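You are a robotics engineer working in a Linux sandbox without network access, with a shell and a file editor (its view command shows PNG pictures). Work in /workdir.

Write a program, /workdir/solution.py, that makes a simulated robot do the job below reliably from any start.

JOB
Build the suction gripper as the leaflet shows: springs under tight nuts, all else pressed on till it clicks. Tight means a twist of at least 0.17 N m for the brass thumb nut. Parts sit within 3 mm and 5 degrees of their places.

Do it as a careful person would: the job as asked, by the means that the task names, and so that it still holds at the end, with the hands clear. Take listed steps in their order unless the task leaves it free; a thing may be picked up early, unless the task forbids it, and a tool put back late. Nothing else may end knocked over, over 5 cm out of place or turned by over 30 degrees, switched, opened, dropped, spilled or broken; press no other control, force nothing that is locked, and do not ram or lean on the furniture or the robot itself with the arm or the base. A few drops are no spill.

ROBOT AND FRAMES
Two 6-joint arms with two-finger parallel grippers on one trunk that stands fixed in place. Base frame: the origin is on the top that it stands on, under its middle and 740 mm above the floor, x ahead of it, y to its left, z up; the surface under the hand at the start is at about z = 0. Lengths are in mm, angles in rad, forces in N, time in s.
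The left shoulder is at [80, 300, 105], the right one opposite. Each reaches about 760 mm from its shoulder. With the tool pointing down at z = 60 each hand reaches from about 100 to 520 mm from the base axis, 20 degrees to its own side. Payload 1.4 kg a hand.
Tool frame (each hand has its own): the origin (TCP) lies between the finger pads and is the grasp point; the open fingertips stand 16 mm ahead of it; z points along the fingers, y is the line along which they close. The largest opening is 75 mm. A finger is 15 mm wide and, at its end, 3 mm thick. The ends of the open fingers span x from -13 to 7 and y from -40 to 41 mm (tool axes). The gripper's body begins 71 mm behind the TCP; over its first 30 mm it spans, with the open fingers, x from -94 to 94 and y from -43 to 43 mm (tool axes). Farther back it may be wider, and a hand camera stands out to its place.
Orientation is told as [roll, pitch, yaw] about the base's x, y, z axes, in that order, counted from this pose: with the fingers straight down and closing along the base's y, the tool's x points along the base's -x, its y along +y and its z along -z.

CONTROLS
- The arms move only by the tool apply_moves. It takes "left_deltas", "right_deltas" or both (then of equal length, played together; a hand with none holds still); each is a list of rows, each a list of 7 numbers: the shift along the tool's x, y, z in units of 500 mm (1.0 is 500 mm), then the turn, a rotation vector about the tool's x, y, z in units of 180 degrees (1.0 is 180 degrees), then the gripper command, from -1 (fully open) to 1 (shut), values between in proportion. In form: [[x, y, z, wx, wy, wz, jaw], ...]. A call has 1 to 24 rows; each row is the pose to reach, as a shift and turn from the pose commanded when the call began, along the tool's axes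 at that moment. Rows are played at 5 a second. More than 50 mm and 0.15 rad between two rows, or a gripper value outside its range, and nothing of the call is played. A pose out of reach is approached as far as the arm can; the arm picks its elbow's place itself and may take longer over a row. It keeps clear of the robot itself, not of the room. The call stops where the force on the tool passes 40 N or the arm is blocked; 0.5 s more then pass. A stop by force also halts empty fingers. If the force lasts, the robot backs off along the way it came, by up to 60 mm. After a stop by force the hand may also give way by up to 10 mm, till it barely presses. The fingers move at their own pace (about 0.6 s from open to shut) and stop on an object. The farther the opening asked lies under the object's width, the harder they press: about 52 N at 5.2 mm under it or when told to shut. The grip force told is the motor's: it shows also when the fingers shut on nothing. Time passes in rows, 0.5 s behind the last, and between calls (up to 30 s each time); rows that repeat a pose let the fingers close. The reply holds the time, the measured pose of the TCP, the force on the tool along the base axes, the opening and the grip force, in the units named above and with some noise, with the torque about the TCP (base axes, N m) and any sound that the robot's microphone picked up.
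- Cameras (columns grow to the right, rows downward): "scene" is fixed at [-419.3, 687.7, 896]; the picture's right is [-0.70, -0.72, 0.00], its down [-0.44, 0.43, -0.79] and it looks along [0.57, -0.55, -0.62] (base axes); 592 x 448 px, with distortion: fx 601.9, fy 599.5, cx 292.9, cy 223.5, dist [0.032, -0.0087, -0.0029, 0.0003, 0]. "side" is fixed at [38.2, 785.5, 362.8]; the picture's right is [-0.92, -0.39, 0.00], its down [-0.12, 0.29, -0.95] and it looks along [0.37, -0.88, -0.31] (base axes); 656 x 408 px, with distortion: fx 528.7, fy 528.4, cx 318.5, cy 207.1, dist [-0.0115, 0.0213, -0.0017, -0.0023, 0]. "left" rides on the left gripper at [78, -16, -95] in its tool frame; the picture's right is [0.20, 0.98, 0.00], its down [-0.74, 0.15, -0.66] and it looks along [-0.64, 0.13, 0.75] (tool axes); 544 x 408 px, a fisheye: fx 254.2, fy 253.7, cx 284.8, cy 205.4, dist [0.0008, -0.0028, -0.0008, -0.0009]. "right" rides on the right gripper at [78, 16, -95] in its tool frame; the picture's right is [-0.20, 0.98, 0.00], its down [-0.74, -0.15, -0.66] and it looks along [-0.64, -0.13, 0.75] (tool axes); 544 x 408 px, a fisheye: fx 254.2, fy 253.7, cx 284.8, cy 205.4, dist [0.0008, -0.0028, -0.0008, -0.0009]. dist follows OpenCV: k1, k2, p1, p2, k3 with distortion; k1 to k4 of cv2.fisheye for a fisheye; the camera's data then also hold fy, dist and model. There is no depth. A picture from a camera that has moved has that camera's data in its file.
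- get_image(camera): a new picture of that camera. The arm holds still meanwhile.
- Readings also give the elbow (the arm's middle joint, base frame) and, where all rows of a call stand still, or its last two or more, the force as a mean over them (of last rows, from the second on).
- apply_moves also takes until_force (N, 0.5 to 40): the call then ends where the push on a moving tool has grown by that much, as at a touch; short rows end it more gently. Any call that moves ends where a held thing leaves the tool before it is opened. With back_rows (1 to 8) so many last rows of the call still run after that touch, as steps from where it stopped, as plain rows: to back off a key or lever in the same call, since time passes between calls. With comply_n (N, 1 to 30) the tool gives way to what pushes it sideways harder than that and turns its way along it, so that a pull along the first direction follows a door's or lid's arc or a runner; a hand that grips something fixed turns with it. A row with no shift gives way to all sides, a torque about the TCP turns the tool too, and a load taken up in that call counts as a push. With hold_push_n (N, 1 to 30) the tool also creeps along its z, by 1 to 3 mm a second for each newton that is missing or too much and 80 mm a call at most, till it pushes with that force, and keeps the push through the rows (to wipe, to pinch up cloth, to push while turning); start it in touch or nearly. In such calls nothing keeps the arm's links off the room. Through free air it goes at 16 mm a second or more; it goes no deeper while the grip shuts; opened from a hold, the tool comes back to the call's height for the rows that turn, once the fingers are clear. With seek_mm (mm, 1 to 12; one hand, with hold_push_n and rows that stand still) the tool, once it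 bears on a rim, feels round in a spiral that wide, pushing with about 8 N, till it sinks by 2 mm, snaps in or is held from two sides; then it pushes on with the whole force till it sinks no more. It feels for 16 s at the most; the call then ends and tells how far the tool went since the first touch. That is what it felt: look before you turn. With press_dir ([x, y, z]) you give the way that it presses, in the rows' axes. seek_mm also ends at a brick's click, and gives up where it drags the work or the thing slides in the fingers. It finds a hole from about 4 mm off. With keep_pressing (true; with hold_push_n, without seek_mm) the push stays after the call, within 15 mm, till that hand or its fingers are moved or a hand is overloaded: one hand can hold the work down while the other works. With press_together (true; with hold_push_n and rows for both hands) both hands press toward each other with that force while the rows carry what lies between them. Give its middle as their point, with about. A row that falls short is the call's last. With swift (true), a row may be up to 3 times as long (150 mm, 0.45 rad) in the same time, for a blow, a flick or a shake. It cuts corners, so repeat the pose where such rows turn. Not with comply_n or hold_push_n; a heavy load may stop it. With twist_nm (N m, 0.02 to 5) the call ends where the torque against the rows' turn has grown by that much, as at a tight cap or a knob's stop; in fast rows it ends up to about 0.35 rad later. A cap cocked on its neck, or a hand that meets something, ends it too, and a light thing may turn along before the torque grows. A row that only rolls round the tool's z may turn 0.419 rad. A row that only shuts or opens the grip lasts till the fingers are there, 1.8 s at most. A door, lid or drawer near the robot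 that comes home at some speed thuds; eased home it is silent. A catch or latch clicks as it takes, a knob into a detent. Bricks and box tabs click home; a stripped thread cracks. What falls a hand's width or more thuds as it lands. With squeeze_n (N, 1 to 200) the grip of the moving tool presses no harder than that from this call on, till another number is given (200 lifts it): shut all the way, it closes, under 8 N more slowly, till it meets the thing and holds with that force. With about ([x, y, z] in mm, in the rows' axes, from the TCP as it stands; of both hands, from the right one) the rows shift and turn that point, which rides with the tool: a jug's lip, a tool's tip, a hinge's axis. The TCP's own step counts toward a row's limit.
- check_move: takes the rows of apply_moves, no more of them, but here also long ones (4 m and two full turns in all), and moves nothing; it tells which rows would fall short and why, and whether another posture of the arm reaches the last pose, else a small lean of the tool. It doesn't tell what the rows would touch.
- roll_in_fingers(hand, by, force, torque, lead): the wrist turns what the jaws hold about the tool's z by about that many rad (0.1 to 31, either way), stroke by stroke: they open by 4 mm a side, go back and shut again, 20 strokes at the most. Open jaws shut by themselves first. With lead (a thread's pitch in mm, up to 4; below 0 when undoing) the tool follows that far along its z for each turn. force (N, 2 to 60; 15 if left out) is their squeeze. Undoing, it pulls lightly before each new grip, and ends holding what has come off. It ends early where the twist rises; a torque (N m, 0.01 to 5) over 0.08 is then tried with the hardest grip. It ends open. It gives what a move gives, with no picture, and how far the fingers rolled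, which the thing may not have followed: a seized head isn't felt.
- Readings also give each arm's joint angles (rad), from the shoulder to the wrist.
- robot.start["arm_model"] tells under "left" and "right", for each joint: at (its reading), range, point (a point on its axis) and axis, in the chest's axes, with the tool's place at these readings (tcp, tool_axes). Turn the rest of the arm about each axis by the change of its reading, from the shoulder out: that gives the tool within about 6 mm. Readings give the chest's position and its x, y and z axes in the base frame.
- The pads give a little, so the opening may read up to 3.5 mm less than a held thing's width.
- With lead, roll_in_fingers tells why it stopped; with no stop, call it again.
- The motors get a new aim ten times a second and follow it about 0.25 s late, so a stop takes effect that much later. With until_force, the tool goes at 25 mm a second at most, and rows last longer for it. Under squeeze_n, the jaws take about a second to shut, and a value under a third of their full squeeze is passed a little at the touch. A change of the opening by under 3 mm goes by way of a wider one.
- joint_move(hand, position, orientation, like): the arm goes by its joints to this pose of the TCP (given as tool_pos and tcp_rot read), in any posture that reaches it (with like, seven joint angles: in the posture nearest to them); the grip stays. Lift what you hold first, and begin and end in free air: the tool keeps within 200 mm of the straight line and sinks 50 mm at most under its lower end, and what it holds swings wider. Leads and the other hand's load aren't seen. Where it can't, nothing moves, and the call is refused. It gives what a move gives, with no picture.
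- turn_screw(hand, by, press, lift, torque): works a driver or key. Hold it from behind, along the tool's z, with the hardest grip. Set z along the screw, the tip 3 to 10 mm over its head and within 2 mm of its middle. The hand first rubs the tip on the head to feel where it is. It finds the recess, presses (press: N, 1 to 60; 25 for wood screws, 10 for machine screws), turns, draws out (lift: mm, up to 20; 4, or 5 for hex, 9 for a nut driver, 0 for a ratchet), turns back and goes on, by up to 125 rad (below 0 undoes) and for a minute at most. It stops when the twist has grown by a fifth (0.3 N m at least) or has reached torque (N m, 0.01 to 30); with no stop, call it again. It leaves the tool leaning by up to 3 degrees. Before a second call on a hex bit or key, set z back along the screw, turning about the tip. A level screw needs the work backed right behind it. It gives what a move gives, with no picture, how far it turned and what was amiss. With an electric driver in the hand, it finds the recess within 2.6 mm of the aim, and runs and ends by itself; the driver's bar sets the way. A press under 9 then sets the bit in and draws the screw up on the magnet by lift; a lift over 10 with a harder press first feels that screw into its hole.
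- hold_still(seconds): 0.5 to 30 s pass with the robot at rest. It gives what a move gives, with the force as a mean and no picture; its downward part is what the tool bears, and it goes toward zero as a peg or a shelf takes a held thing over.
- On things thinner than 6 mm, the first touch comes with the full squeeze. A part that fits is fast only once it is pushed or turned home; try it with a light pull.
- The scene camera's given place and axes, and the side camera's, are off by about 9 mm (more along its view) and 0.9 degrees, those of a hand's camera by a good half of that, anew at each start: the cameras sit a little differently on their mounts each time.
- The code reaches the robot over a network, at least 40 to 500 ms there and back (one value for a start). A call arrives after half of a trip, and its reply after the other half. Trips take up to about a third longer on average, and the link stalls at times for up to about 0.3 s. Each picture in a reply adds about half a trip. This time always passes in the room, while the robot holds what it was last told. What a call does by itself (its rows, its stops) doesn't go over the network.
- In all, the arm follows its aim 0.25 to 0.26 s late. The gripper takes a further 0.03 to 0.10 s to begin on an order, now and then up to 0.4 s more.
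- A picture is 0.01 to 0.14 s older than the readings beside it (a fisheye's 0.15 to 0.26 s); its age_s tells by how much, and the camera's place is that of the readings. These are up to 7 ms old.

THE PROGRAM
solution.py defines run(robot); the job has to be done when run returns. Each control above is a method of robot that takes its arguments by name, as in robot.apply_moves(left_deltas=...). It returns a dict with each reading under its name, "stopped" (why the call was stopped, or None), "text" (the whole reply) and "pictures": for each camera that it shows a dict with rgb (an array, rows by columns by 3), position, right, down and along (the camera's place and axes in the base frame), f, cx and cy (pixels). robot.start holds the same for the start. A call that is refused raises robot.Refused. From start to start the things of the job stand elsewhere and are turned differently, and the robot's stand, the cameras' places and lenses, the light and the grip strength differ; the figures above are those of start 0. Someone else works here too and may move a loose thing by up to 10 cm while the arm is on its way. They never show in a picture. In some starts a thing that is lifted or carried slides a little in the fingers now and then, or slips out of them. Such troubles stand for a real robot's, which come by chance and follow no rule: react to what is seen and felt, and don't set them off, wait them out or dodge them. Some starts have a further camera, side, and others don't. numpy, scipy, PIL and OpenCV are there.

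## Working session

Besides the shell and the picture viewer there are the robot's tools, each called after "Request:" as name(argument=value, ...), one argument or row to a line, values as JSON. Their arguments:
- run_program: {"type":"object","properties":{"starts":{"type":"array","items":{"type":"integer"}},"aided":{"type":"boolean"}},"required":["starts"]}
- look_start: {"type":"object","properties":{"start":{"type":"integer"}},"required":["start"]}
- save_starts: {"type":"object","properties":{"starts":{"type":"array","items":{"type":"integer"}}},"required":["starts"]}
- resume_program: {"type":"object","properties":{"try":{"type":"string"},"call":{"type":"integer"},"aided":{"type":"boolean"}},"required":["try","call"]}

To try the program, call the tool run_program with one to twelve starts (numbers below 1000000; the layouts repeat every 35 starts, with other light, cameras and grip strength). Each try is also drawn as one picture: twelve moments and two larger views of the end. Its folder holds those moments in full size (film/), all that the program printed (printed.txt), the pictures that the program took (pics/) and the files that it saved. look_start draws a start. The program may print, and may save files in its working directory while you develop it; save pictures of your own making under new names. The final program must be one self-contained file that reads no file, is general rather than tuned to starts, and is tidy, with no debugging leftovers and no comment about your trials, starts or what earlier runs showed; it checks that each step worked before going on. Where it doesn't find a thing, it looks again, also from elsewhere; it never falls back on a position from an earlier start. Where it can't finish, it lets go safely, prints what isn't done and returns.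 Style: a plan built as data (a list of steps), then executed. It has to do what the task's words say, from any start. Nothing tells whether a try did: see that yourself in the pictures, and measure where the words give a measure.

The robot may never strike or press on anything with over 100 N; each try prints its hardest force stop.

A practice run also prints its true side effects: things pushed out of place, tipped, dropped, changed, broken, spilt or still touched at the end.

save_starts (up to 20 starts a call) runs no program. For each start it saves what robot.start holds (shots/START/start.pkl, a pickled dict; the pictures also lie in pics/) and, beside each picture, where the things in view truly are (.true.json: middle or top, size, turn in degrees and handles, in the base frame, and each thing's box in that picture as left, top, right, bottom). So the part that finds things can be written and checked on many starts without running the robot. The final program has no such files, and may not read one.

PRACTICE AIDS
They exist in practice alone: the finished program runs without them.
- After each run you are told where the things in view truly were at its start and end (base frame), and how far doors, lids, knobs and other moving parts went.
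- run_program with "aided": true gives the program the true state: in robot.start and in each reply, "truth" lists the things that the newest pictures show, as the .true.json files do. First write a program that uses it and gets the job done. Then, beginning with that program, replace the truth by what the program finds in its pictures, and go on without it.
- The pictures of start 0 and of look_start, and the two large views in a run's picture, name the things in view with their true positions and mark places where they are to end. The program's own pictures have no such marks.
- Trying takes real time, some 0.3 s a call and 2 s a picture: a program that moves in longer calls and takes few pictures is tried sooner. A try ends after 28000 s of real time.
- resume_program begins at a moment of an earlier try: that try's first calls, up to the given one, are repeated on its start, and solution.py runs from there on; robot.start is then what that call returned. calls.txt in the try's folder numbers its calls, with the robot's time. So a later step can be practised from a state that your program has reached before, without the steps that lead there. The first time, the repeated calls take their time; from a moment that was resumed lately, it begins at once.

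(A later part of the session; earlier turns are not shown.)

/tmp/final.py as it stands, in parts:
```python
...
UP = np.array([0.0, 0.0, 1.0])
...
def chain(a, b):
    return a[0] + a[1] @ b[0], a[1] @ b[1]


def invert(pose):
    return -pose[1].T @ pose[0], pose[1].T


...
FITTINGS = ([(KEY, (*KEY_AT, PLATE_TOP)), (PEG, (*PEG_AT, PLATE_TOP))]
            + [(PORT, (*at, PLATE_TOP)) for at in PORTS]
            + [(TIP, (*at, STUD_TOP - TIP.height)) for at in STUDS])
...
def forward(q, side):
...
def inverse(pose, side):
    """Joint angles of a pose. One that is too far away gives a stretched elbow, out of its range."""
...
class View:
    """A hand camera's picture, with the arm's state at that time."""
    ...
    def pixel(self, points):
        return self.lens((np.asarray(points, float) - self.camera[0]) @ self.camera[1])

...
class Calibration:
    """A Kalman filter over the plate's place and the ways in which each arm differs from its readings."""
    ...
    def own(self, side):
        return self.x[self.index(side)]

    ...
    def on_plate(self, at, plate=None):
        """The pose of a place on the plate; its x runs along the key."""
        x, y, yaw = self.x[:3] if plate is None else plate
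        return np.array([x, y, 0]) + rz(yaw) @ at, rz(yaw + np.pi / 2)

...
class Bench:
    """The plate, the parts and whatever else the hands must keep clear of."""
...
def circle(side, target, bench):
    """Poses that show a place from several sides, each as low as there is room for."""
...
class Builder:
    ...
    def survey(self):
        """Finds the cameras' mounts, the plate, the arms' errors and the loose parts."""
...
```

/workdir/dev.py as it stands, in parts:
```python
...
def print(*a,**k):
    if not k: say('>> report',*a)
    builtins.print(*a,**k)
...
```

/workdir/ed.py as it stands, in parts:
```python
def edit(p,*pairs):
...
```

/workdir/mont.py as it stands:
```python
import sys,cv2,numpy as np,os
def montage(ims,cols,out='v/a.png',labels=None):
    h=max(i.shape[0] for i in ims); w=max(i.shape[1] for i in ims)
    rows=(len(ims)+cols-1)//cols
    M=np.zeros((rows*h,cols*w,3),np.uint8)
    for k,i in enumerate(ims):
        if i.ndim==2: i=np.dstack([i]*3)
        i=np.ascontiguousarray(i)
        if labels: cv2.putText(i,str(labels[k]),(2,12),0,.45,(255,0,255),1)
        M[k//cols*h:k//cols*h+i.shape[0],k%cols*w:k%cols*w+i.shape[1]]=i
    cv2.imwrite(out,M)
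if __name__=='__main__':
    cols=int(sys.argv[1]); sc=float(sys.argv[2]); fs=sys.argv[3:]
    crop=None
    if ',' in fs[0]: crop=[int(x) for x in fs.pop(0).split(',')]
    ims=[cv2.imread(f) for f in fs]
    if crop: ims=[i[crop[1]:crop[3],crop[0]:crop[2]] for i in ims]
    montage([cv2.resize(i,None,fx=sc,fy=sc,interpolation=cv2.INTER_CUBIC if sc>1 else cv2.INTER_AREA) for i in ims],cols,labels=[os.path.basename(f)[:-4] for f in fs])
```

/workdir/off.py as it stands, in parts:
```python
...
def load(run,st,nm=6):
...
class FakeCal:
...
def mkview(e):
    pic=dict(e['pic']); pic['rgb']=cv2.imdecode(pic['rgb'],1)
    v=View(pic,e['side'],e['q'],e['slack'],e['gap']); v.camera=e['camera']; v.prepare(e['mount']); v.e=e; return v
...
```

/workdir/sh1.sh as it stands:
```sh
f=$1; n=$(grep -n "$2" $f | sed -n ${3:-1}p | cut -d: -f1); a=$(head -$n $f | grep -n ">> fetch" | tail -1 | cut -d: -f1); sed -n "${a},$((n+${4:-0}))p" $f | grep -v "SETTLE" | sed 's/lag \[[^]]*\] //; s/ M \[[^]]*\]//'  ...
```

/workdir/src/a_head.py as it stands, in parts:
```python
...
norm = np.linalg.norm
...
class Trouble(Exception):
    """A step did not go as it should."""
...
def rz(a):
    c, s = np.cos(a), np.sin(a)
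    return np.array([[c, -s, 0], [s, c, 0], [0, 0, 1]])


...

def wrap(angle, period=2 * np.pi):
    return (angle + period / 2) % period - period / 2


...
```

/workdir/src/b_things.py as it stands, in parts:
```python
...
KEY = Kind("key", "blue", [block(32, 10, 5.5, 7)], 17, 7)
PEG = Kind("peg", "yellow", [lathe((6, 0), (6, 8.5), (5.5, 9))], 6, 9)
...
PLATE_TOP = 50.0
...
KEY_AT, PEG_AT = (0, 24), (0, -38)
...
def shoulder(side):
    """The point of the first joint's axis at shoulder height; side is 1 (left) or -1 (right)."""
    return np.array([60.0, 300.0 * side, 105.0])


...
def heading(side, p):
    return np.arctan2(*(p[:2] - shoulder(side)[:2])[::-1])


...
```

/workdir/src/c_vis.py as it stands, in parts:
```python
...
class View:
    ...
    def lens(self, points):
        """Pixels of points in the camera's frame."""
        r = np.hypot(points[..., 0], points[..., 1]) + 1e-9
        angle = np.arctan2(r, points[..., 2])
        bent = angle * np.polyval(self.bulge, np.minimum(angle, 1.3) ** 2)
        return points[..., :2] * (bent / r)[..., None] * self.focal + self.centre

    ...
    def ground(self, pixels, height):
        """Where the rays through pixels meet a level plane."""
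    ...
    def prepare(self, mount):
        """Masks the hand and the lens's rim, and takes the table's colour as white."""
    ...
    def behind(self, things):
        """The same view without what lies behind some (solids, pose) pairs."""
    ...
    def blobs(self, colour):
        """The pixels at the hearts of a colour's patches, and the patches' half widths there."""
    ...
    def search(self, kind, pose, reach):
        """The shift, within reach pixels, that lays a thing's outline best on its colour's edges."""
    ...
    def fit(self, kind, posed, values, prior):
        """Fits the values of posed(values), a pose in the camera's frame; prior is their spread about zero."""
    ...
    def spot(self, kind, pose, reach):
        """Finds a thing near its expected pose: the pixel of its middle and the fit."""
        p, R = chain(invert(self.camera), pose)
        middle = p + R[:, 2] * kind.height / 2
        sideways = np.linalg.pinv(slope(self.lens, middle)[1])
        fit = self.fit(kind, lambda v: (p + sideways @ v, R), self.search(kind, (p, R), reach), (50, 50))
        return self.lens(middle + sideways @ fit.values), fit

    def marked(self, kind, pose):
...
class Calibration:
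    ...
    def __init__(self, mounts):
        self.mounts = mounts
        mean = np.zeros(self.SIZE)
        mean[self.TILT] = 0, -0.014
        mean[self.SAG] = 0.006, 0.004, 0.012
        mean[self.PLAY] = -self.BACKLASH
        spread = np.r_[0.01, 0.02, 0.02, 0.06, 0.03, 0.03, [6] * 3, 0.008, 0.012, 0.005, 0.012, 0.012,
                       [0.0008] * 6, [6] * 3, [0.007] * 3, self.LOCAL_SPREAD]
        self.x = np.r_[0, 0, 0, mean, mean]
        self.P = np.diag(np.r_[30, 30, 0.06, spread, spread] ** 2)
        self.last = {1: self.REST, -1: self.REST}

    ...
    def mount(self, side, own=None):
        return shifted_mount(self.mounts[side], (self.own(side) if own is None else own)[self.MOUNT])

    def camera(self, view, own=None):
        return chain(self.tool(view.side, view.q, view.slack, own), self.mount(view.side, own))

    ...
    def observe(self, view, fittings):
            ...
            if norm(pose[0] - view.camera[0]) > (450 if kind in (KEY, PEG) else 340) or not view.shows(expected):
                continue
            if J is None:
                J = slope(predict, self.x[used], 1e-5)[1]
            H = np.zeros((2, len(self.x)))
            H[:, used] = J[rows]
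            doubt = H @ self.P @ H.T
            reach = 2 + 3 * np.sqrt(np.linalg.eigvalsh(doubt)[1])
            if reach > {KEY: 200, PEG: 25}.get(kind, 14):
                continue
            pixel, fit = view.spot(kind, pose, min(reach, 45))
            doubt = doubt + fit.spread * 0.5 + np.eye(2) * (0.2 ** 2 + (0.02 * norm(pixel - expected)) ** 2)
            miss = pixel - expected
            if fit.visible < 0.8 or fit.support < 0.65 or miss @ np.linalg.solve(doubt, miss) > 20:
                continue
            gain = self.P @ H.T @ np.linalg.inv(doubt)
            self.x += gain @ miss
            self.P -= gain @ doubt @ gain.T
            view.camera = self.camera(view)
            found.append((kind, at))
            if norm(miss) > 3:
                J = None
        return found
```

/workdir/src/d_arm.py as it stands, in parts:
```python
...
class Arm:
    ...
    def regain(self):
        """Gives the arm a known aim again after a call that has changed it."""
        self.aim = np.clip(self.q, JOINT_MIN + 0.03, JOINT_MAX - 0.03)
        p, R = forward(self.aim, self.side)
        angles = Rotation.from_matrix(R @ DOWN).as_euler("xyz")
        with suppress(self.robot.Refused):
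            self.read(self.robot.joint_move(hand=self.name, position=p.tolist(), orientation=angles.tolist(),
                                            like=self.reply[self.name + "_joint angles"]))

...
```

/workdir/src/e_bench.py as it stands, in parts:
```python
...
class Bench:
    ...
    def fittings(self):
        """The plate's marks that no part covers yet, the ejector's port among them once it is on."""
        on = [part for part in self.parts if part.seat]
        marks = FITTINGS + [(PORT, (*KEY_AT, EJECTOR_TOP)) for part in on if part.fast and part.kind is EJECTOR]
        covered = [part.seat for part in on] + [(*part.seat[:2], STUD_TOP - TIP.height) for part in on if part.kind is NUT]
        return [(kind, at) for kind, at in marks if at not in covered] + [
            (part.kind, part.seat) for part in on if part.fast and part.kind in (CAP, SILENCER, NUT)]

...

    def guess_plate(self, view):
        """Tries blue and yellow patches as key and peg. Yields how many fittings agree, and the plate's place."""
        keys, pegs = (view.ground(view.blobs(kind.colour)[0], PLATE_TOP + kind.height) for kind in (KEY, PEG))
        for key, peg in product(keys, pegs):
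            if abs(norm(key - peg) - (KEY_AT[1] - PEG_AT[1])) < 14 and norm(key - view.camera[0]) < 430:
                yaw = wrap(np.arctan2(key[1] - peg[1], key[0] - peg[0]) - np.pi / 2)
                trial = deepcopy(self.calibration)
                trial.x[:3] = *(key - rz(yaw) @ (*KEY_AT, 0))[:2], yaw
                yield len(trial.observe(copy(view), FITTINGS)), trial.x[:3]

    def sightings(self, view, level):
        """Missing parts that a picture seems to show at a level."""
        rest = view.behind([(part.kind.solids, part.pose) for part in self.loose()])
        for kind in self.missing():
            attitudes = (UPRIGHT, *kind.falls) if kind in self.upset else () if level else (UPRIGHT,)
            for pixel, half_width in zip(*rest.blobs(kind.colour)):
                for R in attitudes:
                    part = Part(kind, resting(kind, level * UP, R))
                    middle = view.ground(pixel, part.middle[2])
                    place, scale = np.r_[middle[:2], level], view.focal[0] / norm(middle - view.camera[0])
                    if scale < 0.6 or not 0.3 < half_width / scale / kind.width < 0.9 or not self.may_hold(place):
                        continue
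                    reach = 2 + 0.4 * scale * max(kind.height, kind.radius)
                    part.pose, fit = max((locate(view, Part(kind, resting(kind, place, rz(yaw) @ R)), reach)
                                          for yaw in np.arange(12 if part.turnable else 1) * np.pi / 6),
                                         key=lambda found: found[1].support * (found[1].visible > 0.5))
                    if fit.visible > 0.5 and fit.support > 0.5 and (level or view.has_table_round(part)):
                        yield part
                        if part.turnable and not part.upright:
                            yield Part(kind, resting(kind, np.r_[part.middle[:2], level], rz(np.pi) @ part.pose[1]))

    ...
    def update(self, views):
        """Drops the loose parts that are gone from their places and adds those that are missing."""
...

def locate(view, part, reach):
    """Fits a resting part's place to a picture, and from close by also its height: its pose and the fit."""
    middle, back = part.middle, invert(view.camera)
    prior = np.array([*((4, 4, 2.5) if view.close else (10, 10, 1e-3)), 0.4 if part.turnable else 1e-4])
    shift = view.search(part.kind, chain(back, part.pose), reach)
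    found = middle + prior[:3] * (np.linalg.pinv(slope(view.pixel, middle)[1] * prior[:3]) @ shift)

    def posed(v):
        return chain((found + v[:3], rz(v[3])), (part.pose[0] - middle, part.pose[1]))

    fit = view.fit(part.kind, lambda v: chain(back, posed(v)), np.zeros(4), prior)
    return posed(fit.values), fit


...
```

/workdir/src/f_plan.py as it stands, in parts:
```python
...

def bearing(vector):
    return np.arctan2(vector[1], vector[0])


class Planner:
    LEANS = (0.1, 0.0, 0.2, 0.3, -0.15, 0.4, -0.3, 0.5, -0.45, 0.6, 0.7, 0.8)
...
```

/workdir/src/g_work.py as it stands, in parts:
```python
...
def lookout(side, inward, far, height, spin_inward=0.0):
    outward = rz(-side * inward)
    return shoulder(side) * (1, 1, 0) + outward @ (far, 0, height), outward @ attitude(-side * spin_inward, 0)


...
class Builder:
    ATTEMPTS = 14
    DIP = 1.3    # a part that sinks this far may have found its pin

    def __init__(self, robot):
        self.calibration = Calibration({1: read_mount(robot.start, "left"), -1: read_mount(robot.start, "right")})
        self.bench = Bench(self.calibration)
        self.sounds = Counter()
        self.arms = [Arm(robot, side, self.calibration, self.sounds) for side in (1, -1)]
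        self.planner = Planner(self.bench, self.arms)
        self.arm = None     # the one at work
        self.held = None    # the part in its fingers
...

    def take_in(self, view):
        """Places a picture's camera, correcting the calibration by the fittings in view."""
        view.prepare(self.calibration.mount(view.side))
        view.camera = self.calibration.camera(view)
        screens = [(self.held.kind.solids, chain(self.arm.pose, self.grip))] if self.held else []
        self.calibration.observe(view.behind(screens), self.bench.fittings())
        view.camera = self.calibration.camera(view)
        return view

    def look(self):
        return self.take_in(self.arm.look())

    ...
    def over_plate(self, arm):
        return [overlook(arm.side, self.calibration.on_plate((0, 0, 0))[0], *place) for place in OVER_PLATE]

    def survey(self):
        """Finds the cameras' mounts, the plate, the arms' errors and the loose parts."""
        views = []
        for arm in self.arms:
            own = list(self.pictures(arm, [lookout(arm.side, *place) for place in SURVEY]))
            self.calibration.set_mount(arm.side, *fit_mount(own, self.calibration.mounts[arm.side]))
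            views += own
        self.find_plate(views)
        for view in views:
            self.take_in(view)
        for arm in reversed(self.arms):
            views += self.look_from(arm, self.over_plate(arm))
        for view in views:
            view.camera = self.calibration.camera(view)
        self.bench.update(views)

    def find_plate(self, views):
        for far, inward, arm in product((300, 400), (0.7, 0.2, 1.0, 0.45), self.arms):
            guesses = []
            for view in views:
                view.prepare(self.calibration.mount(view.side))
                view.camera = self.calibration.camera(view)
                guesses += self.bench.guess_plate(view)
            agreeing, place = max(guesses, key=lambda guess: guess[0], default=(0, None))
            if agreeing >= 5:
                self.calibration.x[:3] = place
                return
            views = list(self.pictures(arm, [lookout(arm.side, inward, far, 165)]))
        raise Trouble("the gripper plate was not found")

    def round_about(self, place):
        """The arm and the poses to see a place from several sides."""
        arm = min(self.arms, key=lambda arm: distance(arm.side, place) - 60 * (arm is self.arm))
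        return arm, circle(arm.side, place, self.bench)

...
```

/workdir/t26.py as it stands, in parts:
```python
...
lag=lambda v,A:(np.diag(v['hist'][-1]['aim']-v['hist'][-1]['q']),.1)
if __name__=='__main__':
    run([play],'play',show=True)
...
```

```bash
cd /workdir && cat off.py && cat t41.py | head -40
```

```text
import os,pickle,time,sys
exec(''.join(open('src/'+f).read() for f in sorted(os.listdir('src'))))
import lay,devplates
from mont import montage
np.set_printoptions(precision=2,suppress=True,linewidth=220)
def load(run,st,nm=6):
    s0=pickle.load(open(f'shots/{st}/start.pkl','rb')); cal=Calibration({1:read_mount(s0,'left'),-1:read_mount(s0,'right')}); V=[]
    for e in pickle.load(open(f'runs/{run}/views.pkl','rb')):
        v=View(e['pic'],e['side'],e['q'],e['slack'],e['gap']); v.tag=e['tag']; v.truth=e['truth']; V.append(v)
    for sg in(1,-1):
        vs=[v for v in V if v.side==sg and v.gap>74][:nm]
        if vs: cal.set_mount(sg,*fit_mount(vs,cal.mounts[sg]))
    cal.x[:2]=devplates.devplate(lay.things(st)); cal.P[:3,:3]=np.diag([.01,.01,1e-8])
    for v in V: v.prepare(cal.mount(v.side)); v.camera=cal.camera(v)
    return cal,V
def crop(v,px,outl=(),half=30,sc=4,img=None):
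    o=np.round(px).astype(int)-half; im=cv2.warpAffine(v.rgb[...,::-1] if img is None else img,np.array([[sc,0,-1.*sc*o[0]],[0,sc,-1.*sc*o[1]]]),(2*half*sc,)*2,flags=cv2.INTER_CUBIC)
    if im.ndim==2: im=np.dstack([im]*3)
    for w in outl: cv2.circle(im,tuple(np.round((w-o)*sc).astype(int)),1,(255,0,255),-1)
    return im
def load2(run):
    import glob
    V=[]
    for n,e in enumerate(pickle.load(open(glob.glob(f'runs/{run}*/views.pkl')[0],'rb'))):
        if 'camera' not in e: continue
        pic=dict(e['pic']); pic['rgb']=cv2.imdecode(pic['rgb'],1)
        v=View(pic,e['side'],e['q'],e['slack'],e['gap']); v.e=e; v.n=n; v.tag=e['tag']; v.truth=e['truth']; v.camera=e['camera']; v.mount=e['mount']; V.append(v)
    return V
class FakeCal:
    def __init__(s,pl): s.x=np.array(pl)
    on_plate=Calibration.on_plate
def mkview(e):
    pic=dict(e['pic']); pic['rgb']=cv2.imdecode(pic['rgb'],1)
    v=View(pic,e['side'],e['q'],e['slack'],e['gap']); v.camera=e['camera']; v.prepare(e['mount']); v.e=e; return v
KN={k.name:k for k in KIT}
from off import *
E=pickle.load(open('runs/029_start28/views.pkl','rb')); ims=[];lab=[]
V=[mkview(E[n]) for n in range(38,43)]; b=Bench(FakeCal(V[-1].e['plate'])); b.parts=[Part(KN[n],p,s) for n,p,s in E[43]['parts']]
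p=b.loose(EJECTOR)[0]
for v in V:
    w=v.behind(b.screens(0)); o=[]
    for R in(UPRIGHT,rx(np.pi/2),rx(-np.pi/2)):
        c=p.pose[0]+12*UP; R=p.pose[1]@R; q=Part(EJECTOR,(c-12*R[:,2],R)); pose,f=locate(w,q,8); o.append('%.2f/%.2f m%.2f'%(f.support,f.visible,w.marked(EJECTOR,pose)))
    print(o); ims.append(crop(v,v.pixel(p.middle),(),50,3)); lab.append('')
montage(ims,5,labels=lab)
```

```bash
cd /workdir && cat > t42.py <<'E'
from off import *
E=pickle.load(open('runs/030_start36/views.pkl','rb')); ims=[];lab=[]
cal=FakeCal([340.14,-50.27,0])
for n in (1,2,19,20,21,22):
    v=mkview(E[n]); im=v.rgb[...,::-1].copy()
    for k,at in FITTINGS:
        px=v.pixel(cal.on_plate(at)[0]+UP*k.height/2); cv2.circle(im,tuple(np.round(px).astype(int)),3,(255,0,255),1)
    ims.append(im); lab.append(str(n))
montage(ims,3,labels=lab)
E
timeout 100 python3 t42.py
```

```text
(no output)
```

View /workdir/v/a.png

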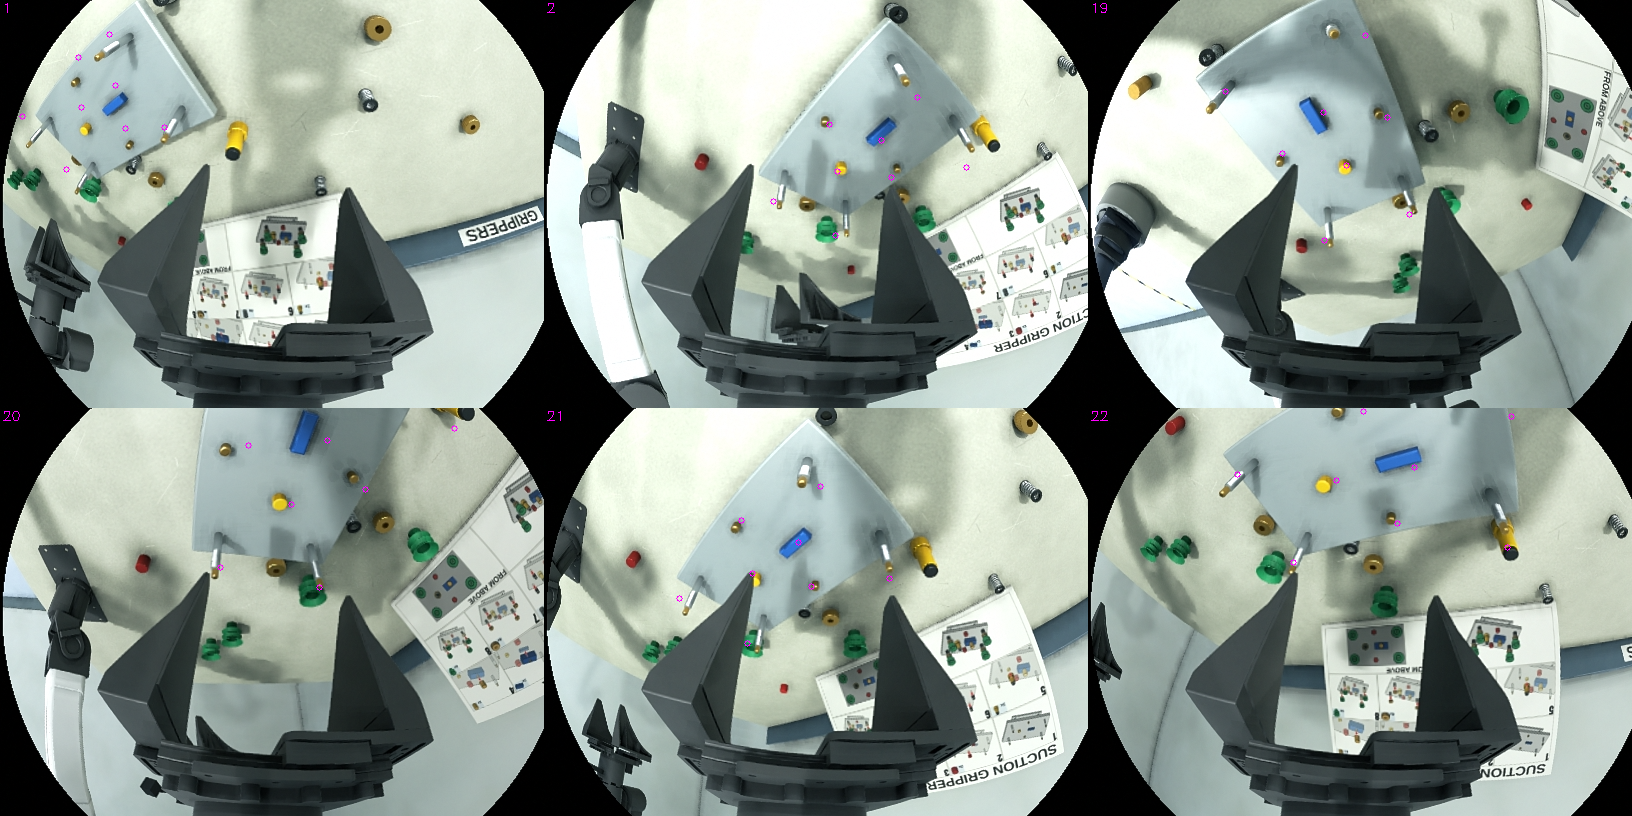

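```bash
cd /workdir && for f in runs/02[5-9]*/out.txt runs/030*/out.txt; do grep -E "^-?1 \[" $f | sed "s|^|$(basename $(dirname $f)) |"; done | tr -d '[]' | awk '{k=substr($1,5) $2; if(!(k in s)){s[k]=1; print $1,$2,$3,$4,$5,$6,$7,$8,$9,$10,$11}}' > /tmp/z.txt; python3 - <<'E'
import numpy as np
L=[l.split() for l in open('/tmp/z.txt')]
A=np.array([[float(x) for x in l[2:]] for l in L]); np.set_printoptions(precision=2,suppress=True)
print(len(A)); print('mean',A.mean(0)); print('std',A.std(0)); print('min',A.min(0)); print('max',A.max(0))
for j in (3,4,5): print(j,np.sort(A[:,j]))
E
```

```text
76
mean [ 0.    0.07 -0.73  1.46 -0.03  0.15  0.01  0.    0.24]
std [0.27 0.21 0.46 2.19 1.17 2.18 1.32 0.77 1.54]
min [-0.62 -0.64 -2.17 -3.65 -2.22 -7.2  -4.   -1.8  -4.76]
max [0.67 0.68 0.34 5.86 2.63 5.07 4.25 1.91 5.4 ]
3 [-3.65 -3.41 -2.98 -2.74 -2.36 -1.65 -1.54 -1.4  -1.2  -1.07 -0.86 -0.81
 -0.66 -0.49 -0.31 -0.23 -0.23 -0.11  0.    0.05  0.37  0.42  0.5   0.54
  0.58  0.74  0.8   0.87  0.9   0.93  1.01  1.03  1.08  1.09  1.12  1.19
  1.28  1.32  1.37  1.47  1.61  1.65  1.65  1.86  1.87  1.89  1.92  2.04
  2.1   2.16  2.2   2.26  2.26  2.34  2.8   2.97  3.01  3.15  3.16  3.18
  3.26  3.29  3.31  3.63  3.68  3.93  3.93  4.02  4.24  4.64  5.25  5.5
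  5.64  5.65  5.81  5.86]
4 [-2.22 -2.17 -2.07 -2.   -1.95 -1.57 -1.54 -1.52 -1.5  -1.45 -1.4  -1.27
 -1.23 -1.15 -1.07 -1.05 -1.02 -1.02 -0.89 -0.89 -0.89 -0.87 -0.86 -0.8
 -0.67 -0.55 -0.44 -0.35 -0.34 -0.31 -0.28 -0.26 -0.23 -0.19 -0.19 -0.15
 -0.1  -0.1   0.    0.01  0.03  0.08  0.1   0.1   0.11  0.12  0.25  0.3
  0.39  0.39  0.39  0.41  0.43  0.47  0.55  0.67  0.68  0.73  0.74  0.75
  0.77  0.87  0.97  0.99  1.09  1.16  1.36  1.45  1.7   2.02  2.07  2.09
  2.16  2.49  2.54  2.63]
5 [-7.2  -4.4  -3.74 -3.71 -3.63 -3.26 -2.76 -2.67 -2.05 -1.98 -1.91 -1.9
 -1.38 -1.27 -1.23 -1.21 -1.09 -1.08 -1.08 -1.03 -1.02 -0.98 -0.94 -0.89
 -0.69 -0.64 -0.57 -0.52 -0.51 -0.45 -0.44 -0.43 -0.36 -0.3  -0.28 -0.11
 -0.04 -0.03 -0.02  0.    0.04  0.04  0.27  0.31  0.6   0.61  0.65  0.66
  0.85  0.93  1.03  1.09  1.26  1.42  1.44  1.58  1.62  1.65  1.72  1.72
  1.87  2.07  2.13  2.23  2.39  2.49  2.56  2.83  3.03  3.11  3.15  3.29
  4.02  4.13  4.98  5.07]
```

```bash
cd /workdir && cat > t43.py <<'E'
from off import *
import glob
class FA:
    def __init__(s,side): s.side=side; s.name='left' if side>0 else 'right'
def replay(run,d):
    E=pickle.load(open(run+'/views.pkl','rb'))[:24]
    V=[];M={}
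    for e in E:
        pic=dict(e['pic']); pic['rgb']=cv2.imdecode(pic['rgb'],1)
        ax=Rotation.from_matrix(np.array([pic["right"], pic["down"], pic["along"]]).T).as_matrix()
        M[e['side']]=chain(invert(forward(e['q'],e['side'])),(np.array(pic['position']),ax))
        V.append(View(pic,e['side'],e['q']+d[e['side']],e['slack'],e['gap']))
        v=V[-1]
        # keep the place of the TCP, as the joint zeros do
        p=forward(e['q'],v.side)[0]; R=forward(v.q,v.side)[1]
        v.q=inverse((forward(v.q,v.side)[0]-forward(Calibration.REST+d[v.side],v.side)[0]+forward(Calibration.REST,v.side)[0],R),v.side)
    b=Builder.__new__(Builder); b.calibration=Calibration(M); b.bench=Bench(b.calibration); b.held=None; b.arms=[FA(1),FA(-1)]
    it=iter(V); N=[]
    def pictures(arm,poses):
        for _ in poses: yield next(it)
    b.pictures=pictures; b.bench.update=lambda v:None
    obs=b.calibration.observe
    class C(Calibration):
        def observe(s,v,f):
            r=Calibration.observe(s,v,f)
            if s is b.calibration: N.append(len(r))
            return r
    b.calibration.__class__=C
    try: b.survey()
    except (Trouble,RuntimeError) as t: print('TROUBLE',t)
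    c=b.calibration
    return N,c,E[-1]['plate']
if __name__=='__main__':
    rng=np.random.default_rng(int(sys.argv[2])); amp=float(sys.argv[3])
    for run in sorted(glob.glob('runs/'+sys.argv[1]+'*')):
        d={s:np.radians(rng.choice([-1,1],6)*np.array([0,0,0,4,3,6])*amp) for s in(1,-1)}
        N,c,pl=replay(run,d)
        print(run[5:],''.join(map(str,N)),(c.x[:3]-pl)*(1,1,57.3),np.degrees(c.own(1)[3:6]),np.degrees(c.own(-1)[3:6]),flush=True)
E
timeout 500 python3 t43.py 030 0 0; timeout 500 python3 t43.py 030 0 1
```

```text
030_start22 048340000733007677777677 [ 0.01 -0.   -0.  ] [ 3.81 -0.45  0.32] [-3.67  0.39 -1.29]
030_start30 056110006544008757877666 [-0.03  0.03  0.01] [-1.05 -1.23  1.24] [ 1.01 -0.28  0.66]
030_start31 000070000810005787886687 [-0.02  0.02  0.01] [-0.79 -1.03  1.85] [0.02 1.46 2.41]
030_start32 068220004614008777885656 [-0.01  0.01  0.  ] [ 3.64 -0.26 -0.88] [ 2.15 -0.82  1.  ]
030_start33 058220004724007767887687 [ 0.04 -0.01 -0.02] [0.55 0.42 3.11] [-0.47 -1.25  0.  ]
030_start34 045000004044008667876857 [0.02 0.03 0.01] [ 1.85 -0.15 -0.01] [ 2.32 -0.19 -0.28]
030_start36 000010006623006777886746 [-2.24 -0.11  0.55] [ 1.27 -0.17 -6.86] [ 4.6   0.34 -1.  ]
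030_start38 066140005712007687687578 [ 0.15  0.1  -0.02] [ 0.88  0.45 -0.99] [-0.33 -1.99 -0.36]
030_start41 074230006832006677887588 [0.12 0.11 0.05] [ 3.29  0.69 -0.27] [ 3.14 -0.94  2.99]
030_start44 000000004712006675787768 [-0.1  -0.03  0.02] [ 1.03  0.08 -2.02] [ 5.78  2.07 -3.65]
030_start47 067320005522008767886667 [ 0.07 -0.01  0.04] [2.24 2.56 0.06] [ 1.09  0.67 -1.23]
030_start50 028200000006008877886766 [-0.33 -0.1   0.11] [1.27 0.3  4.02] [ 3.03 -0.83  5.1 ]
030_start22 042440000000000677777677 [-1.88 -0.13 -0.86] [6.77 2.16 5.94] [-7.23 -2.59 -6.87]
030_start30 056110006544008757877667 [1.29 0.14 0.78] [-5.06 -4.16 -4.41] [-3.15 -3.45  6.39]
030_start31 000070000000000000086687 [0.63 0.33 0.57] [ 2.87 -3.95 -3.72] [0. 0. 0.]
TROUBLE generator raised StopIteration
030_start32 06822000461400777885656 [-0.34 -0.39 -0.51] [7.04 2.45 4.84] [-2.13 -3.87 -4.85]
030_start33 068220004724007767887687 [-0.03 -0.23  0.25] [ 4.11  3.41 -2.57] [-4.61 -4.34 -5.82]
030_start34 045000000000000000076857 [-8.15 -2.32 -1.47] [ 5.2  -3.6   5.32] [0. 0. 0.]
030_start36 040000000000000000000000 [41.05  2.59 20.57] [4.09 5.81 2.95] [0. 0. 0.]
030_start38 065140000010007687687578 [-0.37  1.58 -0.36] [ 4.6  -2.95  4.7 ] [ 2.44 -4.49 -6.27]
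030_start41 070000005000000010037588 [-1.54 -1.29  2.25] [-0.1   3.63 -5.41] [-1.72  0.81  5.54]
030_start44 064130004702006665787768 [-0.61 -0.69  0.5 ] [ 4.14 -3.32  4.06] [ 9.78 -1.4   2.09]
030_start47 067320000000000000086667 [-1.79  0.77 -0.65] [ 6.02 -0.8   5.84] [0. 0. 0.]
030_start50 028000000000000000086766 [-21.43   4.8   -3.52] [-3.28  2.15  8.96] [0. 0. 0.]
```

```bash
cd /workdir && rm -rf src_v3 && cp -r src src_v3 && cat > e.py <<'E'
from ed import edit
edit('src/c_vis.py',
'''        fit = self.fit(kind, lambda v: (p + sideways @ v, R), self.search(kind, (p, R), reach), (50, 50))
        return self.lens(middle + sideways @ fit.values), fit
''','''        fit = self.fit(kind, lambda v: (p + sideways @ v[:2], R @ rz(v[2])), (*self.search(kind, (p, R), reach), 0),
                       (50, 50, 0.3 if kind is KEY and reach > 14 else 1e-4))
        return self.lens(middle + sideways @ fit.values[:2]), fit
''',
'''        mean[self.TILT] = 0, -0.014
''','''        mean[self.ZERO] = 0, 0, 0, 0.02, 0, 0
        mean[self.TILT] = 0, -0.014
''',
'np.r_[0.01, 0.02, 0.02, 0.06, 0.03, 0.03,','np.r_[0.01, 0.02, 0.02, 0.06, 0.04, 0.06,',
'np.r_[30, 30, 0.06, spread','np.r_[30, 30, 0.1, spread',
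'''            if reach > {KEY: 200, PEG: 25}.get(kind, 14):
''','''            if reach > {KEY: 200, PEG: 60}.get(kind, 14):
''',
'doubt + fit.spread * 0.5','doubt + fit.spread[:2, :2] * 0.5',
'''        return found
''','''        return found

    def agreeing(self, view, plate):
        """How many of the bare plate's fittings a picture would show if the plate were about there."""
        trial = deepcopy(self)
        trial.x[:3] = plate
        return len(trial.observe(copy(view), FITTINGS))
''')
edit('src/e_bench.py',
('    def guess_plate(self, view):','    def sightings'),'',
'''def locate(view, part, reach):''','''def plate_guesses(view):
    """The plate's place and turn, for each blue and yellow patch of a picture that could be its key and peg."""
    keys, pegs = (view.ground(view.blobs(kind.colour)[0], PLATE_TOP + kind.height) for kind in (KEY, PEG))
    for key, peg in product(keys, pegs):
        if abs(norm(key - peg) - (KEY_AT[1] - PEG_AT[1])) < 18 and norm(key - view.camera[0]) < 430:
            yaw = wrap(bearing(key - peg) - np.pi / 2)
            yield np.array([*(key - rz(yaw) @ (*KEY_AT, 0))[:2], yaw])


def locate(view, part, reach):''')
edit('src/f_plan.py','''def bearing(vector):
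    return np.arctan2(vector[1], vector[0])


''','')
edit('src/a_head.py','''def wrap(''','''def bearing(vector):
    return np.arctan2(vector[1], vector[0])


def wrap(''')
edit('src/b_things.py','np.arctan2(*(p[:2] - shoulder(side)[:2])[::-1])','bearing(p[:2] - shoulder(side)[:2])')
edit('src/g_work.py',
('    def take_in(self, view):','    def look(self):'),'''    def placed(self, view):
        view.prepare(self.calibration.mount(view.side))
        view.camera = self.calibration.camera(view)
        return view

    def take_in(self, view):
        """Places a picture's camera, correcting the calibration by the fittings in view."""
        screens = [(self.held.kind.solids, chain(self.arm.pose, self.grip))] if self.held else []
        self.calibration.observe(self.placed(view).behind(screens), self.bench.fittings())
        view.camera = self.calibration.camera(view)
        return view

''',
('        self.find_plate(views)','    def round_about'),'''        self.find_plate(views)
        for arm in reversed(self.arms):
            views += self.pictures(arm, self.over_plate(arm))
            self.calibrate([view for view in views if view.side == arm.side])
        self.bench.update([self.placed(view) for view in views])

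    def find_plate(self, views):
        """Takes the plate's rough place from the picture that shows it best, and returns that picture."""
        for far, inward, arm in product((300, 400), (0.7, 0.2, 1.0, 0.45), self.arms):
            guesses = [(self.calibration.agreeing(view, plate), plate)
                       for view in views for plate in plate_guesses(self.placed(view))]
            agreeing, plate = max(guesses, key=lambda guess: guess[0], default=(0, None))
            if agreeing >= self.AGREEING:
                self.calibration.x[:3] = plate
                return
            views = list(self.pictures(arm, [lookout(arm.side, inward, far, 165)]))
        raise Trouble("the gripper plate was not found")

    def calibrate(self, views):
        """Takes in an arm's first pictures, beginning with the one that is least likely to be misread."""
        agreeing = [self.calibration.agreeing(self.placed(view), self.calibration.x[:3]) for view in views]
        if max(agreeing) < self.AGREEING:
            raise Trouble("the plate could not be made out in a hand camera's pictures")
        for view in sorted(views, key=lambda view: view is not views[np.argmax(agreeing)]):
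            self.take_in(view)

''',
'''    ATTEMPTS = 14
''','''    ATTEMPTS = 14
    AGREEING = 5    # so many of its fittings prove the plate
''',
'''    DIP = 1.3    #''','''    DIP = 1.3       #''',
", and returns that picture","")
E
python3 e.py && timeout 500 python3 t43.py 030 0 0 > /tmp/a.txt & cd /workdir; sleep 3; timeout 500 python3 t43.py 030 0 1; wait; cat /tmp/a.txt
```

```text
030_start22 700000076777804340077677 [-2.44 -1.08 -0.22] [7.19 2.22 6.11] [-7.87 -2.45 -6.73]
030_start30 800000007678506110077666 [ 3.17 -0.88  1.31] [-4.55 -4.22 -4.38] [-2.38 -3.2   6.2 ]
030_start31 800100067878800447006687 [ 0.12  0.74 -0.31] [ 3.54 -4.12 -4.11] [-3.71  4.18 -3.42]
030_start32 804614007778806220085656 [-0.21 -1.07 -0.1 ] [7.2  2.49 4.97] [-1.81 -3.87 -4.87]
030_start33 704724007678806220087687 [-1.13 -0.08  0.09] [ 4.02  3.36 -2.69] [-4.69 -4.39 -5.89]
030_start34 804344008667804500007657 [ 0.95 -0.73  0.52] [ 5.99 -3.37  6.08] [-1.21  2.66  5.58]
030_start36 806623006777506812008646 [-3.08  0.12  1.11] [ -2.47   2.91 -13.2 ] [0.87 3.28 4.77]
030_start38 706712006876806614007578 [ 0.16  1.02 -0.54] [ 4.84 -2.94  4.83] [ 3.51 -4.94 -6.22]
030_start41 800000066678807423007588 [-1.2  -1.4   0.88] [-0.85  3.8  -6.07] [-0.98  2.05  8.69]
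030_start44 700010056757806413007768 [3.63 4.73 0.06] [ 4.72 -3.29  4.03] [ 7.29 -1.27  1.23]
030_start47 805522007678806732006667 [-0.66  1.08 -0.69] [ 6.25 -0.87  5.88] [ 4.59 -2.48 -7.16]
030_start50 800756008778803200086766 [-0.79  0.72 -0.09] [-2.16  3.01  9.68] [-0.07 -3.82 -0.6 ]
030_start22 700330076777804340077677 [ 0.39  0.26 -0.1 ] [ 3.92 -0.47  0.27] [-3.64  0.39 -1.34]
030_start30 806544007678705611007667 [0.12 0.68 0.1 ] [-0.72 -1.22  1.31] [ 1.01 -0.29  0.65]
030_start31 800100067878800447006687 [-0.04 -0.09  0.06] [-0.27 -1.04  1.93] [0.03 1.55 2.43]
030_start32 804614007778806220085656 [ 0.28 -0.07  0.16] [ 3.71 -0.25 -0.91] [ 2.16 -0.87  0.94]
030_start33 804724007767806220087687 [0.4  0.29 0.5 ] [0.76 0.49 3.27] [-0.55 -1.27 -0.03]
030_start34 804344006678804500007657 [-0.45  0.29 -0.  ] [ 2.14 -0.1   0.11] [ 2.52 -0.22 -0.22]
030_start36 806723006777806120086746 [-1.79  0.37  0.24] [ 1.7   0.02 -7.25] [ 4.7   0.36 -1.01]
030_start38 806712007676806614007578 [-0.06  0.14 -0.03] [ 0.9   0.45 -0.97] [-0.38 -2.02 -0.37]
030_start41 800320066778807423007588 [ 0.26  0.86 -0.07] [ 3.26  0.69 -0.28] [ 2.44 -0.82  3.  ]
030_start44 704120066657806413007768 [-1.07 -0.31  0.32] [ 0.52  0.07 -1.8 ] [ 5.79  2.02 -3.88]
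030_start47 805522007678806320086667 [-0.31  0.62 -0.28] [2.41 2.59 0.02] [ 1.06  0.67 -1.22]
030_start50 800756008778803200086766 [0.93 0.57 0.17] [1.8  0.37 4.17] [ 3.89 -0.81  5.23]
```

```bash
cd /workdir && (timeout 500 python3 t43.py 029 1 1.3 > /tmp/a.txt &  timeout 500 python3 t43.py 030 2 1.3; wait; cat /tmp/a.txt) | cut -c1-62; grep -n "report" runs/030_start31/out.txt | cut -c1-150; for k in 1 2; do sh sh1.sh runs/030_start31/out.txt "report.*out of reach" $k 8 | tail -32; echo ------; done
```

```text
TROUBLE the plate could not be made out in a hand camera's pic
030_start22  [-28.6  -26.96   9.72] [1.15 0.   0.  ] [1.15 0. 
030_start30 806545008767606110077666 [ 0.83 -0.81  0.66] [ 4.2
TROUBLE generator raised StopIteration
030_start31  [14.11 28.9  -9.68] [1.15 0.   0.  ] [1.15 0.   0
030_start32 804614007778806220085656 [-0.58 -1.86 -0.02] [8.09
TROUBLE the plate could not be made out in a hand camera's pic
030_start33  [-47.21  33.81 -11.75] [1.15 0.   0.  ] [1.15 0. 
TROUBLE generator raised StopIteration
030_start34 80434400677 [-4.29 -0.75  0.73] [1.15 0.   0.  ] [
TROUBLE the plate could not be made out in a hand camera's pic
030_start36 800000006077 [-3.69 -4.79 -2.12] [1.15 0.   0.  ] 
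030_start38 700000076776806514007578 [-0.26 -3.18  1.36] [ 4.3
030_start41 806220066678807423008758 [-1.96  0.18 -0.33] [ 7.4
030_start44 604712006656706413008768 [-2.66  1.19  1.64] [-5.6
030_start47 801523008777607320086667 [-1.08  0.91 -1.46] [ 7.1
030_start50 800756008778603200086766 [-0.87 -0.14 -0.28] [ 6.6
029_start18 804120076877807513007578 [-0.42  0.9   0.25] [-1.1
029_start19 705622006757805434006578 [-1.34 -0.31 -0.  ] [ 6.3
029_start20 805130076768706513007577 [-1.33  0.79  0.15] [-4.2
TROUBLE the plate could not be made out in a hand camera's pic
029_start21  [-45.47 -42.43  13.1 ] [1.15 0.   0.  ] [1.15 0. 
029_start22 700503006777704834006677 [-2.21  1.35 -0.71] [-0.9
029_start23 800034006678804400007868 [-1.7  -0.61  0.15] [ 1.7
TROUBLE generator raised StopIteration
029_start24 804434006778 [-0.46 -1.34 -0.54] [1.15 0.   0.  ] 
TROUBLE generator raised StopIteration
029_start25 800000000577 [-2.01 -7.53 -1.4 ] [1.15 0.   0.  ] 
TROUBLE the plate could not be made out in a hand camera's pic
029_start26  [ -3.56 -12.54   8.66] [1.15 0.   0.  ] [1.15 0. 
TROUBLE generator raised StopIteration
029_start27 70003620775 [-1.65  2.78  1.06] [1.15 0.   0.  ] [
029_start28 805625007777806220086676 [-1.51 -0.32  0.53] [ 7.3
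TROUBLE the plate could not be made out in a hand camera's pic
029_start29 800004006678 [-3.19  0.53  0.96] [1.15 0.   0.  ] 
758:>> report Trying again, as the left arm was stopped: a pose was out of reach.
775:>> report Trying again, as the left arm was stopped: a pose was out of reach.
785:>> report Trying again, as the left arm was stopped: a pose was out of reach.
904:>> report Trying again, as a move of the right arm was refused: row 15 steps farther than a row can; nothing moved.
918:>> report Trying again, as the left arm was stopped: a pose was out of reach.
959:>> report The gripper is built.
>> fetch suction cup at (45, 85) on the plate 1071s cpu 23
carry left suction cup [ 113.88 -208.4     0.  ] cost 1.4 lean 0.40 56 [333.51 185.43  94.  ] True
>> pick 1072s cpu 24
   follow19 l 1041.7 p [ 117.6 -199.2   87.8] F [ 1.5 -3.9  1.3] gap 56.2 0.0  
look 92 approach 0 [ 0.  0. -0.]
   follow3 l 1043.0 p [ 117.3 -194.4   60.9] F [ 0.8 -3.3  2.8] gap 56.2 0.3  
   before regain l 1043.8 p [ 117.8 -194.3   61.5] F [ 0.7 -1.4  0.6] gap 56.2 0.0  ["left hand out of reach, approached as far as the arm c
   regain l 1044.5 p [ 118.1 -195.    61.2] F [0.6 0.  0.3] gap 56.2 0.1 stopped (left hand): the arm was blocked (hand on the robot's body)
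>> report Trying again, as the left arm was stopped: a pose was out of reach.
>> recover 1076s cpu 24
   follow8 l 1046.7 p [ 119.9 -204.7  160.5] F [ 0.  -0.1 -0.5] gap 56.2 0.1  ['stops so far: 1']
>> fetch suction cup at (45, 85) on the plate 1077s cpu 24
carry left suction cup [ 114.5  -207.75    0.  ] cost 1.4 lean 0.40 56 [333.51 185.43  94.  ] True
>> pick 1078s cpu 25
   follow11 l 1050.4 p [ 116.7 -201.2   84.4] F [-1.1  3.1  0. ] gap 56.2 0.1  ['stops so far: 1']
look 93 approach 0 [ 0.  0. -0.]
   follow2 l 1051.5 p [ 118.7 -199.5   56.1] F [ 1.4 -3.6 -0.2] gap 56.2 0.1  ['stops so far: 1']
------
>> fetch suction cup at (45, 85) on the plate 1077s cpu 24
carry left suction cup [ 114.5  -207.75    0.  ] cost 1.4 lean 0.40 56 [333.51 185.43  94.  ] True
>> pick 1078s cpu 25
   follow11 l 1050.4 p [ 116.7 -201.2   84.4] F [-1.1  3.1  0. ] gap 56.2 0.1  ['stops so far: 1']
look 93 approach 0 [ 0.  0. -0.]
   follow2 l 1051.5 p [ 118.7 -199.5   56.1] F [ 1.4 -3.6 -0.2] gap 56.2 0.1  ['stops so far: 1']
   follow2 l 1052.5 p [ 118.9 -202.1   59.1] F [ 0.5 -0.3 -1.2] gap 56.2 0.1  ['stops so far: 1']
look 94 approach 0 [ 0.  0. -0.]
   follow7 l 1054.5 p [ 119.6 -197.7   36.2] F [ 0.8 -2.2  1.7] gap 56.2 0.2  ['stops so far: 1']
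   before regain l 1055.3 p [ 119.6 -197.9   37. ] F [-0.2 -1.7  1.5] gap 56.2 0.3  ['left hand out of reach, approached as far as the arm c
   regain l 1056.1 p [ 119.6 -199.    36.9] F [ 0.4  0.2 -0.4] gap 56.2 0.3  ['stops so far: 1']
>> report Trying again, as the left arm was stopped: a pose was out of reach.
>> recover 1083s cpu 25
   follow10 l 1058.6 p [ 119.9 -200.4  163.1] F [-1.1  3.1 -1.1] gap 56.2 0.1  ['stops so far: 1']
>> fetch suction cup at (45, 85) on the plate 1084s cpu 25
carry left suction cup [ 117.16 -205.3     1.27] cost 2.0 lean 0.50 56 [333.51 185.43  94.  ] True
>> pick 1085s cpu 26
   follow15 l 1063.3 p [ 115.2 -195.9   88. ] F [ 0.8 -4.5  1.5] gap 56.2 0.1  ['stops so far: 1']
look 95 approach 0 [ 0.  0. -0.]
   before regain l 1064.5 p [ 115.2 -198.3   83. ] F [ 0.4 -0.8  1.2] gap 56.2 0.1  ["left hand out of reach, approached as far as the arm c
------
```

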